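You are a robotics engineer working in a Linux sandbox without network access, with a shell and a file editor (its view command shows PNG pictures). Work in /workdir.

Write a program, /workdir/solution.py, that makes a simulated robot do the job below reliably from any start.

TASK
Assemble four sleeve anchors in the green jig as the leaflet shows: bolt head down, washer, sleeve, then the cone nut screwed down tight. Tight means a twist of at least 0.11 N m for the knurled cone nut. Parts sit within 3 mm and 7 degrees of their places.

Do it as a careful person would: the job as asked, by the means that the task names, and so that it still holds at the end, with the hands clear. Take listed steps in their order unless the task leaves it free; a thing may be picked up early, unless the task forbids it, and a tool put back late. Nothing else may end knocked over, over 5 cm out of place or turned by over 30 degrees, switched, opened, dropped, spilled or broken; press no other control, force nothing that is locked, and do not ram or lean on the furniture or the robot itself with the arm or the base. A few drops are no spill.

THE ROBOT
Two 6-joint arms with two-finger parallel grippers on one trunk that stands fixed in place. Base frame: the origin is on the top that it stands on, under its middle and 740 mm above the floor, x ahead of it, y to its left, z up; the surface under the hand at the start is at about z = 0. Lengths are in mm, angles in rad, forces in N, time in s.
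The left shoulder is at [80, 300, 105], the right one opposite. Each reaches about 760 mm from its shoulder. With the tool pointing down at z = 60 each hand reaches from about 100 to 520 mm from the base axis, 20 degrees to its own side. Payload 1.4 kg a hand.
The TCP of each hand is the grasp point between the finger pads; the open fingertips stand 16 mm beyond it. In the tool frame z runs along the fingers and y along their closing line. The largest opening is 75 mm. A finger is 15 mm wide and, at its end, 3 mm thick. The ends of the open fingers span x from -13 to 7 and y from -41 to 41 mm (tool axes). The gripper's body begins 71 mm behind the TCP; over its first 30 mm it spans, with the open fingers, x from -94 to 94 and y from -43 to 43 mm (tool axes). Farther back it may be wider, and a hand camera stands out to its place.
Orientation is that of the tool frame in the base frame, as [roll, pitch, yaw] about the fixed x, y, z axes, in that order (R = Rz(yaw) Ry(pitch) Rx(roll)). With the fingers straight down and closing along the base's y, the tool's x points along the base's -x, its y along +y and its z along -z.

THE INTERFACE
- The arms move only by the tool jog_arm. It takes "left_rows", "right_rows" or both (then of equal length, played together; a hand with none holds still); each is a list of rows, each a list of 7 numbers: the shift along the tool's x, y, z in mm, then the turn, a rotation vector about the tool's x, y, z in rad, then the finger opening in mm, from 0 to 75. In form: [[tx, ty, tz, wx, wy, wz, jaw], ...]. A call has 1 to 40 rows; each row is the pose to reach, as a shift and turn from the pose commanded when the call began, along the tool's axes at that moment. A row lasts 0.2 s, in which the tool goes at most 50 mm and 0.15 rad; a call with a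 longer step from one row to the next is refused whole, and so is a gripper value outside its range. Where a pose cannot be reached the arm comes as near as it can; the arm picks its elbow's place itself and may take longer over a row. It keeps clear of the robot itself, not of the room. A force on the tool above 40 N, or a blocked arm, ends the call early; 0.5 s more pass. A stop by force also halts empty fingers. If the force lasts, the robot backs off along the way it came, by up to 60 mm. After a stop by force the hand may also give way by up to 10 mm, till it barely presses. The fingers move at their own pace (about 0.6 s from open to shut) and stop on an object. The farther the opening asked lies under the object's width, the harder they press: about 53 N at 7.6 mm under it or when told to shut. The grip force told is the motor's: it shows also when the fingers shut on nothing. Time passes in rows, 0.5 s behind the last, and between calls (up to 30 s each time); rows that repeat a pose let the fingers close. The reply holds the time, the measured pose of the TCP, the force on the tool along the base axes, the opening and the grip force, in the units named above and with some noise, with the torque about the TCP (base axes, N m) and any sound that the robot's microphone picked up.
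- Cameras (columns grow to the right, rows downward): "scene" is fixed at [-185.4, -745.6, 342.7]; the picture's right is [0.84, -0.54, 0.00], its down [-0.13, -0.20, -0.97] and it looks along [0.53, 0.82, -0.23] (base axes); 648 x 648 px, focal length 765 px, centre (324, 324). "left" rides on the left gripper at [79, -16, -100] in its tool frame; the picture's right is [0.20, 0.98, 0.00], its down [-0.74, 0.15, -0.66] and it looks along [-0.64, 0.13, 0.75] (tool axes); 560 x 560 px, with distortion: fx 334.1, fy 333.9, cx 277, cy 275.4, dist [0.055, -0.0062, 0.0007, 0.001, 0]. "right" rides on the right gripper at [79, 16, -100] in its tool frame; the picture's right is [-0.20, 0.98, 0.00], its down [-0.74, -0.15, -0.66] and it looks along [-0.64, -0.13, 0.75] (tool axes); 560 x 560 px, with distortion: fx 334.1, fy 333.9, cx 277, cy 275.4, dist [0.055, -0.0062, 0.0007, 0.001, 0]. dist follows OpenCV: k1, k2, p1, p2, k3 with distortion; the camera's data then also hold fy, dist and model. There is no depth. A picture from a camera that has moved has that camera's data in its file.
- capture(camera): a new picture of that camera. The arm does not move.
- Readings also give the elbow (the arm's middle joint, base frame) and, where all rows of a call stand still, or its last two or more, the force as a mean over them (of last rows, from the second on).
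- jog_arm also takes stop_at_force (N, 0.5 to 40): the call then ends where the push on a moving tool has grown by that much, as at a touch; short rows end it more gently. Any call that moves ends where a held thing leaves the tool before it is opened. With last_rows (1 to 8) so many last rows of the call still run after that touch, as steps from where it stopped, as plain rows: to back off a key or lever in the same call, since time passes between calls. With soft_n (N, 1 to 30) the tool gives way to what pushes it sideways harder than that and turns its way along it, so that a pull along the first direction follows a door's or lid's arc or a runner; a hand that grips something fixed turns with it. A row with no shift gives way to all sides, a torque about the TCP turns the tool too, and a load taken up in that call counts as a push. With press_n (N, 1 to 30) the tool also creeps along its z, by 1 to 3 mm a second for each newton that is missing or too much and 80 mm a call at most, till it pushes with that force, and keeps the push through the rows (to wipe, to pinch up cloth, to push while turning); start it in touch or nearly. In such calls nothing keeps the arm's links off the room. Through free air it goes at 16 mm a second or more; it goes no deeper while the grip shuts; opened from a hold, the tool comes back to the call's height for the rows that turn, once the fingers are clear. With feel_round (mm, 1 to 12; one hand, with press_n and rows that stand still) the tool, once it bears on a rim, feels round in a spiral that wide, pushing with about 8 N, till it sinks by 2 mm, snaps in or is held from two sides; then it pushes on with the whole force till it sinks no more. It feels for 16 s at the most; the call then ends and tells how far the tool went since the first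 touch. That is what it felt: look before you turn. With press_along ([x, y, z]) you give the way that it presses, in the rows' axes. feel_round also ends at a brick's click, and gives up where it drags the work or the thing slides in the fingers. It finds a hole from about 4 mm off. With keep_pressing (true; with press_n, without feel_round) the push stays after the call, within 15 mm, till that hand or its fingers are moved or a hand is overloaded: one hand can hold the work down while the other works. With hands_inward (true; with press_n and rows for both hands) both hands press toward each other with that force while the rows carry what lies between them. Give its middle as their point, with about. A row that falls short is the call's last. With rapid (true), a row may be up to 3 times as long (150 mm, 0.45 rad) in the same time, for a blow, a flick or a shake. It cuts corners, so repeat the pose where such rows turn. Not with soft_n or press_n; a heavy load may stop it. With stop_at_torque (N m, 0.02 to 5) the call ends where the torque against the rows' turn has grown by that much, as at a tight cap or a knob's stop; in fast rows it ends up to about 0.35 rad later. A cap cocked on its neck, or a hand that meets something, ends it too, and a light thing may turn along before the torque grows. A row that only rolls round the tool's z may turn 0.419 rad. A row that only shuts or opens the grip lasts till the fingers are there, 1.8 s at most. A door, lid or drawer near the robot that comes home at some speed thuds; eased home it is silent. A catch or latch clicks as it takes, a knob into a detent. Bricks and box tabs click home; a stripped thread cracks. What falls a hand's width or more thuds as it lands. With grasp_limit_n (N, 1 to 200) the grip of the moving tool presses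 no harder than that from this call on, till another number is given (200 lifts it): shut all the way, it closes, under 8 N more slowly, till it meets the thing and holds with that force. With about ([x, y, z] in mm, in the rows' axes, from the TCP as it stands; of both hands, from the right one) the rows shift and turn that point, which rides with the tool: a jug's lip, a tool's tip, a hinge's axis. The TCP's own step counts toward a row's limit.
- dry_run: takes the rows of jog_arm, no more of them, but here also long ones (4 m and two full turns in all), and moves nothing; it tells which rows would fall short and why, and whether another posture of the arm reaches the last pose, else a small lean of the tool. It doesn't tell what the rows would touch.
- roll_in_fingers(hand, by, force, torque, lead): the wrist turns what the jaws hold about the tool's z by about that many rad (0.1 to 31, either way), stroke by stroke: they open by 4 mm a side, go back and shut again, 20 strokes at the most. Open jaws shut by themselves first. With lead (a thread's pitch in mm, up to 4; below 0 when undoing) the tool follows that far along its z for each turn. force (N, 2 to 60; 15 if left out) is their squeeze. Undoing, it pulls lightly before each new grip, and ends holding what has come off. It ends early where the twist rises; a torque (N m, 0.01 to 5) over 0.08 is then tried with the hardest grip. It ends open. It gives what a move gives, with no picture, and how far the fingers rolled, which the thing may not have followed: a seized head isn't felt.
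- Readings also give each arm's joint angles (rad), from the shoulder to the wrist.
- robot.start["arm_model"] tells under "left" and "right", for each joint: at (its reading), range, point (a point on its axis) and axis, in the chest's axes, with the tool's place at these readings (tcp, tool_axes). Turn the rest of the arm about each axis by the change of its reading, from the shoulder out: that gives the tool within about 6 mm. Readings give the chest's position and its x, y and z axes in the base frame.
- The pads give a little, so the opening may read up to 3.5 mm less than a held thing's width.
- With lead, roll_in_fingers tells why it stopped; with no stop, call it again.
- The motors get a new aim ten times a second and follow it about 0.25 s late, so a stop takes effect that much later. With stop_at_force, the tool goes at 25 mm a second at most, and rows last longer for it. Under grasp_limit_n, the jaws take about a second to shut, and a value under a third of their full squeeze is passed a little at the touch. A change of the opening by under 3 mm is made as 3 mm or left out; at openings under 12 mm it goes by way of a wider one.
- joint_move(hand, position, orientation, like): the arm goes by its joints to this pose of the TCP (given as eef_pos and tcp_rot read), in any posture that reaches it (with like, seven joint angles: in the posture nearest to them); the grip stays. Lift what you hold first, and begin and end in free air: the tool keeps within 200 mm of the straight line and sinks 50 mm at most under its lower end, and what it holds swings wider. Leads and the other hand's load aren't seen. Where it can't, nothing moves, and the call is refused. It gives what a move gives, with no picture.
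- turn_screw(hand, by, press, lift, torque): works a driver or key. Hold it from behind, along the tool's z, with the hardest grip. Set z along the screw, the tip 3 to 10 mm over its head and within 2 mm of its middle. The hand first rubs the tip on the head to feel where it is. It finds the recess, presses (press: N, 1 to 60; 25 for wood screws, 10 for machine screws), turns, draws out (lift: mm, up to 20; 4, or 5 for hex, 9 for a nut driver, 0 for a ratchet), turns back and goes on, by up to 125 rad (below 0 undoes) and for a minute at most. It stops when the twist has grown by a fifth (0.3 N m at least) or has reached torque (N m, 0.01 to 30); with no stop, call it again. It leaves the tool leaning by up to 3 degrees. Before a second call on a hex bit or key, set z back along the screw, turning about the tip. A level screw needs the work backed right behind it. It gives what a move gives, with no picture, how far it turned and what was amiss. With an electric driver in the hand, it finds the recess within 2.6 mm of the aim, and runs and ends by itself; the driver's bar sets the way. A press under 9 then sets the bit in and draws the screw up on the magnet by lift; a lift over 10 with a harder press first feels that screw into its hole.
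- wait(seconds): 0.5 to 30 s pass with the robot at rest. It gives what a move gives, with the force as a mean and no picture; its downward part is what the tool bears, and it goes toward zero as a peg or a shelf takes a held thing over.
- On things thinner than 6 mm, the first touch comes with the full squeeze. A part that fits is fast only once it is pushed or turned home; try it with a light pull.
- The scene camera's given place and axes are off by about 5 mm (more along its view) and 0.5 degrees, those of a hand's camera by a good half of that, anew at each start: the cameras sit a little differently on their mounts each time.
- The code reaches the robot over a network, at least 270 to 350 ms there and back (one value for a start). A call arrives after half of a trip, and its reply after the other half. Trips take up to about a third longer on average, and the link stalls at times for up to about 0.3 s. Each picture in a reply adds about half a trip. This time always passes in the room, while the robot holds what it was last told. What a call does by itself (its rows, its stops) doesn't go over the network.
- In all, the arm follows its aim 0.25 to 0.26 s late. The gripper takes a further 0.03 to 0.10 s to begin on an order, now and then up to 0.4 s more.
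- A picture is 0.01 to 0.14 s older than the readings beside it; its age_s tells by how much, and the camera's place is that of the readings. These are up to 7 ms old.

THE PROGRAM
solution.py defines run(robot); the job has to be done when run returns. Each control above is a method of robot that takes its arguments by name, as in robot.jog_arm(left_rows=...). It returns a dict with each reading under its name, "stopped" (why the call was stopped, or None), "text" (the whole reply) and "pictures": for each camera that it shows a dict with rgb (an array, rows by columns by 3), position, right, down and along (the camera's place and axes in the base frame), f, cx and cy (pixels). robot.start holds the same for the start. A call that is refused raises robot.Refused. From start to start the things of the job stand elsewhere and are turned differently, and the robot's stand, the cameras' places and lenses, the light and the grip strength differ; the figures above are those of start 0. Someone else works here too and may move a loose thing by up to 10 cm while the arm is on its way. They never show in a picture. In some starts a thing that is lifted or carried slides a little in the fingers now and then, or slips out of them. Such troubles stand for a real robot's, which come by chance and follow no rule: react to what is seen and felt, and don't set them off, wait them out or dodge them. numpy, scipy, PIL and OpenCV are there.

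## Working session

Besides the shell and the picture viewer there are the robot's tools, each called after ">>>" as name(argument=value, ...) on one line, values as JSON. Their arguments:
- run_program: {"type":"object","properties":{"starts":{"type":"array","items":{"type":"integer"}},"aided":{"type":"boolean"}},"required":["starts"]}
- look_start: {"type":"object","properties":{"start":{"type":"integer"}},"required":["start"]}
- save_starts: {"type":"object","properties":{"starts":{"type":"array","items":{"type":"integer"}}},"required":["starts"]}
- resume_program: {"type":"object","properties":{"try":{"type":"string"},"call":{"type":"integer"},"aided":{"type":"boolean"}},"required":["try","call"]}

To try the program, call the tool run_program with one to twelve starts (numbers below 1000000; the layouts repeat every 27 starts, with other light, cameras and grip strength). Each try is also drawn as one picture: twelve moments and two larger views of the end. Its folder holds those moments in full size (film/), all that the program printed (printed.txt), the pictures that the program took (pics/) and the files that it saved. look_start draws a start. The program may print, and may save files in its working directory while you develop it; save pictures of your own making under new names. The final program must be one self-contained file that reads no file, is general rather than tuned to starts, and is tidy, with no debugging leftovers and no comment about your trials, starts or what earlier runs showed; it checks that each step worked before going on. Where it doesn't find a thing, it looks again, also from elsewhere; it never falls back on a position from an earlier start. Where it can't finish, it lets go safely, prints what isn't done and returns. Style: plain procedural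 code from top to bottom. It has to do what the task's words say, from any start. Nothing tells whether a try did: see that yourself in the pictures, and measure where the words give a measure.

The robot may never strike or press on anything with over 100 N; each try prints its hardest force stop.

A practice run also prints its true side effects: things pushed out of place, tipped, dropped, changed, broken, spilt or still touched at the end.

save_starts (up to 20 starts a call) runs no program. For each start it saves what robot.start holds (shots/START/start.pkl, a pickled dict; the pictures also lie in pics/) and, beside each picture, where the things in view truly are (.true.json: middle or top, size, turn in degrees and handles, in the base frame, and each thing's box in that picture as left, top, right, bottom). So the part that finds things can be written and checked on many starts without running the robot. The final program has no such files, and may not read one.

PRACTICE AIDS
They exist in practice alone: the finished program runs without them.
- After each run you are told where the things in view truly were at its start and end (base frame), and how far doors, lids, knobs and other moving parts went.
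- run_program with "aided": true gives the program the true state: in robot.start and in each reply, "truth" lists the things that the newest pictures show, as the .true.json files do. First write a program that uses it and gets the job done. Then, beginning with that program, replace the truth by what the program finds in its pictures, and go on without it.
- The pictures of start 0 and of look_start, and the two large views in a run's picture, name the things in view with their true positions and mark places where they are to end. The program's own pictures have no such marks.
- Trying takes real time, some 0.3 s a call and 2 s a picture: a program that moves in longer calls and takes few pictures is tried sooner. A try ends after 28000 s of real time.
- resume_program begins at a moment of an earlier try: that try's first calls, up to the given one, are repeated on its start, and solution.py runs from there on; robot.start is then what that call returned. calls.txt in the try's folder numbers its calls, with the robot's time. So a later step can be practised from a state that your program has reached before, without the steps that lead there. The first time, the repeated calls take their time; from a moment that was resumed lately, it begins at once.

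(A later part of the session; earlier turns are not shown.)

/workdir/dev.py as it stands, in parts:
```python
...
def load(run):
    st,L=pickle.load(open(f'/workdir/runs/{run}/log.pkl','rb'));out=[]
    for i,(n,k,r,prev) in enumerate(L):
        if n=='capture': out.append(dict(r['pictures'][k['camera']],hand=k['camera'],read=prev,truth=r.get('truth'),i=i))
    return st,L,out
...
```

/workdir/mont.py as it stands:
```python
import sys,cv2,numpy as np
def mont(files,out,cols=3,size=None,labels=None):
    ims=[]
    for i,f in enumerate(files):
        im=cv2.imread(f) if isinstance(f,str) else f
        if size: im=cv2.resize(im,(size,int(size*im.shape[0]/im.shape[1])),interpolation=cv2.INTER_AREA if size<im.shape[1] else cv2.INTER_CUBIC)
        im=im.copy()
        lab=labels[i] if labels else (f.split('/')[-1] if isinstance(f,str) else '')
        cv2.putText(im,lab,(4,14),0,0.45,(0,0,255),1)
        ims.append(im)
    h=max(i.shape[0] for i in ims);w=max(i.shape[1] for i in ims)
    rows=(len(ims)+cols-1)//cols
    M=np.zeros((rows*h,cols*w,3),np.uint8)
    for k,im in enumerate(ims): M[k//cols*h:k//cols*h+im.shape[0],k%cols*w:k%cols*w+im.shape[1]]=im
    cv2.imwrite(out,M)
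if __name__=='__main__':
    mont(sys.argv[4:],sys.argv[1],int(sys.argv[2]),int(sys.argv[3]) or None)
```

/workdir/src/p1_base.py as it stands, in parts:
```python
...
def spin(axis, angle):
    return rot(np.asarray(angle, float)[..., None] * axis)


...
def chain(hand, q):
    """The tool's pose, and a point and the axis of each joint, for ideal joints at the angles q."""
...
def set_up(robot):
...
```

>>> run_program(starts=[2,3], aided=true)

```text
start 2: the program ran to its end; ended at 308 s after 161 calls; force stops 0; side effects: none; picture: runs/008_start2/film.png
truly, at the start (base frame, mm): anchor jig middle [210.0, 82.0, 14.0], turned 28.0 degrees; hex bolt middle [252.0, 433.0, 52.0], turned -94.0 degrees; anchor sleeve middle [234.0, -109.0, 41.0], turned -80.0 degrees; hex bolt middle [248.0, 376.0, 52.0], turned -94.0 degrees; broad washer middle [184.0, 381.0, 23.0], turned -94.0 degrees; anchor sleeve middle [194.0, -206.0, 41.0], turned -169.0 degrees; hex bolt middle [244.0, 320.0, 52.0], turned -94.0 degrees; broad washer middle [180.0, 324.0, 23.0], turned -94.0 degrees; anchor sleeve middle [261.0, -334.0, 9.0], turned 0.0 degrees; hex bolt middle [239.0, 263.0, 52.0], turned -94.0 degrees; broad washer middle [176.0, 267.0, 23.0], turned -94.0 degrees; anchor sleeve middle [314.0, -158.0, 9.0], turned -90.0 degrees; knurled cone nut middle [194.0, -168.0, 22.0], turned -122.0 degrees; knurled cone nut middle [129.0, -160.0, 9.0], turned -84.0 degrees; knurled cone nut middle [290.0, -226.0, 10.0], turned -58.0 degrees; knurled cone nut middle [197.0, -270.0, 22.0], turned -177.0 degrees
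truly, at the end (base frame, mm): anchor jig middle [210.0, 82.0, 14.0], turned 28.0 degrees; hex bolt middle [252.0, 433.0, 52.0], turned -94.0 degrees; anchor sleeve middle [234.0, -109.0, 41.0], turned -80.0 degrees; hex bolt middle [248.0, 376.0, 52.0], turned -94.0 degrees; broad washer middle [184.0, 381.0, 23.0], turned -94.0 degrees; anchor sleeve middle [194.0, -206.0, 41.0], turned -169.0 degrees; hex bolt middle [244.0, 320.0, 52.0], turned -94.0 degrees; broad washer middle [180.0, 324.0, 23.0], turned -94.0 degrees; anchor sleeve middle [261.0, -334.0, 9.0], turned 0.0 degrees; hex bolt middle [239.0, 263.0, 52.0], turned -94.0 degrees; broad washer middle [176.0, 267.0, 23.0], turned -94.0 degrees; anchor sleeve middle [314.0, -158.0, 9.0], turned -90.0 degrees; knurled cone nut middle [194.0, -168.0, 22.0], turned -122.0 degrees; knurled cone nut middle [129.0, -160.0, 9.0], turned -84.0 degrees; knurled cone nut middle [290.0, -226.0, 10.0], turned -58.0 degrees; knurled cone nut middle [197.0, -270.0, 22.0], turned -177.0 degrees

start 3: the program ran to its end; ended at 308 s after 161 calls; force stops 0; side effects: none; picture: runs/008_start3/film.png
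truly, at the start (base frame, mm): anchor jig middle [176.0, -1.0, 14.0], turned -172.0 degrees; hex bolt middle [233.0, 406.0, 52.0], turned -75.0 degrees; anchor sleeve middle [275.0, -338.0, 9.0], turned -176.0 degrees; hex bolt middle [248.0, 351.0, 52.0], turned -75.0 degrees; broad washer middle [186.0, 334.0, 23.0], turned -75.0 degrees; anchor sleeve middle [281.0, -246.0, 29.0], turned -20.0 degrees; hex bolt middle [263.0, 295.0, 52.0], turned -75.0 degrees; broad washer middle [201.0, 279.0, 23.0], turned -75.0 degrees; anchor sleeve middle [284.0, -177.0, 29.0], turned 95.0 degrees; hex bolt middle [278.0, 240.0, 52.0], turned -75.0 degrees; broad washer middle [216.0, 224.0, 23.0], turned -75.0 degrees; anchor sleeve middle [114.0, -123.0, 9.0], turned 90.0 degrees; knurled cone nut middle [198.0, -247.0, 22.0], turned -15.0 degrees; knurled cone nut middle [212.0, -319.0, 9.0], turned -5.0 degrees; hex bolt board middle [225.0, 315.0, 14.0], turned -75.0 degrees; sleeve board middle [210.0, -180.0, 15.0], turned -90.0 degrees
truly, at the end (base frame, mm): anchor jig middle [176.0, -1.0, 14.0], turned -172.0 degrees; hex bolt middle [233.0, 406.0, 52.0], turned -75.0 degrees; anchor sleeve middle [275.0, -338.0, 9.0], turned -176.0 degrees; hex bolt middle [248.0, 351.0, 52.0], turned -75.0 degrees; broad washer middle [186.0, 334.0, 23.0], turned -75.0 degrees; anchor sleeve middle [281.0, -246.0, 29.0], turned -20.0 degrees; hex bolt middle [263.0, 295.0, 52.0], turned -75.0 degrees; broad washer middle [201.0, 279.0, 23.0], turned -75.0 degrees; anchor sleeve middle [284.0, -177.0, 29.0], turned 95.0 degrees; hex bolt middle [278.0, 240.0, 52.0], turned -75.0 degrees; broad washer middle [216.0, 224.0, 23.0], turned -75.0 degrees; anchor sleeve middle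 [114.0, -123.0, 9.0], turned 90.0 degrees; knurled cone nut middle [198.0, -247.0, 22.0], turned -15.0 degrees; knurled cone nut middle [212.0, -319.0, 9.0], turned -5.0 degrees; hex bolt board middle [225.0, 315.0, 14.0], turned -75.0 degrees; anchor leaflet middle [459.0, 92.0, 133.0], turned -88.0 degrees
```

```bash
cd /workdir; cat > t9b.py <<'E'
from dev import *
set_up(types.SimpleNamespace(start=pickle.load(open('shots/2/start.pkl','rb'))))
for run in('008_start2','008_start3'):
    log=pickle.load(open(f'runs/{run}/hyst.pkl','rb'));R=spin(Z,-.5)
    for m in range(4):
        E=np.array([[(chain('left',q)[0]-T)[:3,3]@R for a,q in rec] for k,T,rec in log if k==m])
        D=np.array([[(q-a)*57.3 for a,q in rec] for k,T,rec in log if k==m])
        print(m,'rms rad',np.sqrt((E[...,0]**2).mean(0)),'tan',np.sqrt((E[...,1]**2).mean(0)),'jerr mean',D[:,1:4].mean((0,1)),'sd',D[:,1:4].std((0,1)))
    D=np.array([[(q-a)*57.3 for a,q in rec] for k,T,rec in log]);print('travel',D[:,0].mean(0),D[:,0].std(0),'descent',D[:,4].mean(0),D[:,4].std(0))
    print(D[0],D[1])
E
python t9b.py
```

```text
0 rms rad [0.71 0.28 0.34 0.45 0.77] tan [0.5  0.44 0.39 0.3  0.51] jerr mean [-0.01 -0.03  0.01  0.03 -0.09  0.01] sd [0.09 0.08 0.09 0.09 0.09 0.09]
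1 rms rad [0.72 0.25 0.46 0.47 0.76] tan [0.59 0.35 0.34 0.37 0.65] jerr mean [ 0.06  0.03 -0.01  0.07  0.04 -0.  ] sd [0.11 0.11 0.1  0.09 0.1  0.08]
2 rms rad [0.78 0.37 0.46 0.3  0.64] tan [0.69 0.41 0.43 0.41 0.65] jerr mean [-0.04 -0.01  0.01  0.05 -0.07  0.01] sd [0.1  0.1  0.09 0.09 0.07 0.06]
3 rms rad [0.74 0.37 0.39 0.52 1.26] tan [0.83 0.47 0.54 0.5  0.75] jerr mean [-0.05  0.02 -0.04 -0.04 -0.19  0.01] sd [0.1  0.08 0.07 0.07 0.09 0.09]
travel [ 0.02  0.09 -0.12  0.28 -0.06  0.02] [0.13 0.14 0.11 0.1  0.2  0.22] descent [ 0.05 -0.23  0.08  0.01  0.01  0.01] [0.13 0.16 0.09 0.08 0.06 0.07]
[[-0.04  0.06 -0.09  0.17 -0.14 -0.08]
 [-0.04  0.06 -0.13  0.06 -0.16 -0.04]
 [ 0.01 -0.05  0.02  0.04 -0.02  0.01]
 [ 0.07  0.14 -0.11  0.01 -0.13  0.07]
 [ 0.08 -0.28  0.11  0.06 -0.01  0.07]] [[ 0.11  0.11 -0.06  0.3  -0.21 -0.21]
 [ 0.12  0.22 -0.03  0.16 -0.01 -0.11]
 [ 0.    0.02 -0.08  0.07 -0.04  0.  ]
 [ 0.    0.04 -0.08  0.1   0.18  0.  ]
 [ 0.12 -0.02 -0.11  0.15  0.04 -0.  ]]
0 rms rad [0.66 0.35 0.21 0.27 1.27] tan [0.75 0.37 0.39 0.53 0.75] jerr mean [-0.01  0.09 -0.17  0.12 -0.08  0.01] sd [0.11 0.09 0.09 0.07 0.06 0.08]
1 rms rad [0.57 0.41 0.28 0.3  1.25] tan [0.45 0.24 0.25 0.38 0.5 ] jerr mean [ 0.    0.14 -0.19  0.2  -0.02 -0.  ] sd [0.11 0.11 0.12 0.1  0.1  0.08]
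2 rms rad [0.47 0.31 0.28 0.36 0.91] tan [0.37 0.26 0.41 0.37 0.47] jerr mean [-0.01  0.1  -0.21  0.17 -0.01 -0.01] sd [0.11 0.09 0.14 0.11 0.08 0.1 ]
3 rms rad [0.53 0.55 0.39 0.44 1.52] tan [0.5  0.35 0.49 0.28 0.68] jerr mean [-0.11  0.04 -0.11  0.01 -0.2  -0.04] sd [0.1  0.09 0.13 0.1  0.1  0.08]
travel [-0.07  0.19 -0.3   0.38 -0.12  0.  ] [0.11 0.12 0.17 0.13 0.16 0.25] descent [ 0.1  -0.08 -0.12  0.12  0.03  0.03] [0.1  0.13 0.1  0.07 0.06 0.08]
[[-0.28  0.11 -0.2   0.31 -0.28  0.09]
 [-0.01  0.1  -0.08  0.04 -0.1  -0.01]
 [-0.27  0.05 -0.06  0.12 -0.13 -0.1 ]
 [ 0.02 -0.   -0.15  0.18 -0.1  -0.03]
 [ 0.1  -0.33  0.08  0.02  0.05  0.1 ]] [[ 0.05  0.26 -0.29  0.4  -0.19  0.02]
 [-0.02  0.09 -0.03  0.18 -0.16 -0.02]
 [ 0.04  0.16 -0.18  0.25  0.02  0.04]
 [-0.19  0.2  -0.12  0.19 -0.09 -0.13]
 [ 0.11  0.07 -0.31  0.23  0.04  0.16]]
```

```bash
cd /workdir
df -h /workdir | tail -1; ls runs/006_start12/pics | head -6; du -sh runs/006_start12/pics; cat runs/006_start12/pics/$(ls runs/006_start12/pics | grep json | head -1) | head -c 700; head -5 runs/006_start12/calls.txt | cut -c1-200; cat src/exp_base.py
```

```text
/dev/vda        252G  2.3G   79G   3% /
000_left.json
000_left.png
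000_right.json
000_right.png
000_scene.json
000_scene.png
27M	runs/006_start12/pics
{"position": [319.5, 280.9, 232.4], "right": [-0.2077, 0.9782, -0.0062], "down": [0.7338, 0.16, 0.6604], "along": [0.647, 0.1326, -0.7509], "f": 334.1, "cx": 277.0, "cy": 275.4, "fy": 333.9, "dist": [0.055, -0.0062, 0.0007, 0.001, 0], "model": "radial", "age_s": 0.04}1 1.7 s jog_arm
2 3.5 s jog_arm
3 5.1 s jog_arm
4 6.3 s wait
5 6.8 s capture
LOG=[]; S={}
def call(name,**k):
    r=getattr(S['robot'],name)(**k)
    e={a:b for a,b in r.items() if a not in('pictures',)}
    e['pictures']={c:{a:b for a,b in p.items()} for c,p in r.get('pictures',{}).items()}
    LOG.append((name,k,e,{a:b for a,b in S['r'].items() if a not in('pictures','truth','text')}))
    if 'left_eef_pos' in r: S['r']=r
    if r.get('stopped'): print('STOP',r['stopped'])
    return r
def begin(robot):
    S.update(robot=robot,r=robot.start,arm={h:arm_of(robot.start,h) for h in('left','right')} if 'arm_model' in robot.start else None,jaw={'left':75,'right':75})
def rows_to(h,Ts,jaw):
    T0=read_pose(S['r'],h); out=[]
    for T in Ts:
        D=inv(T0)@T; out.append([float(x) for x in (*D[:3,3],*rotvec(D[:3,:3]),jaw)])
    return out
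def line(A,B,v=35,w=0.13):
    g=gap(A,B);n=int(max(np.linalg.norm(g[:3])/v,np.linalg.norm(g[3:])/w))+1
    return [frame(rot(g[3:]*k/n)@A[:3,:3],A[:3,3]+g[:3]*k/n) for k in range(1,n+1)]
def go(h,T,jaw=None,v=35,**k):
    if jaw is not None: S['jaw'][h]=jaw
    return call('jog_arm',**{h+'_rows':rows_to(h,line(read_pose(S['r'],h),T,v),S['jaw'][h])},**k)
def thing(name,r=None):
    return [t for t in (r or S['robot'].start)['truth'] if t['name']==name]
def save():
    pickle.dump((S['robot'].start,LOG),open('log.pkl','wb'))
```

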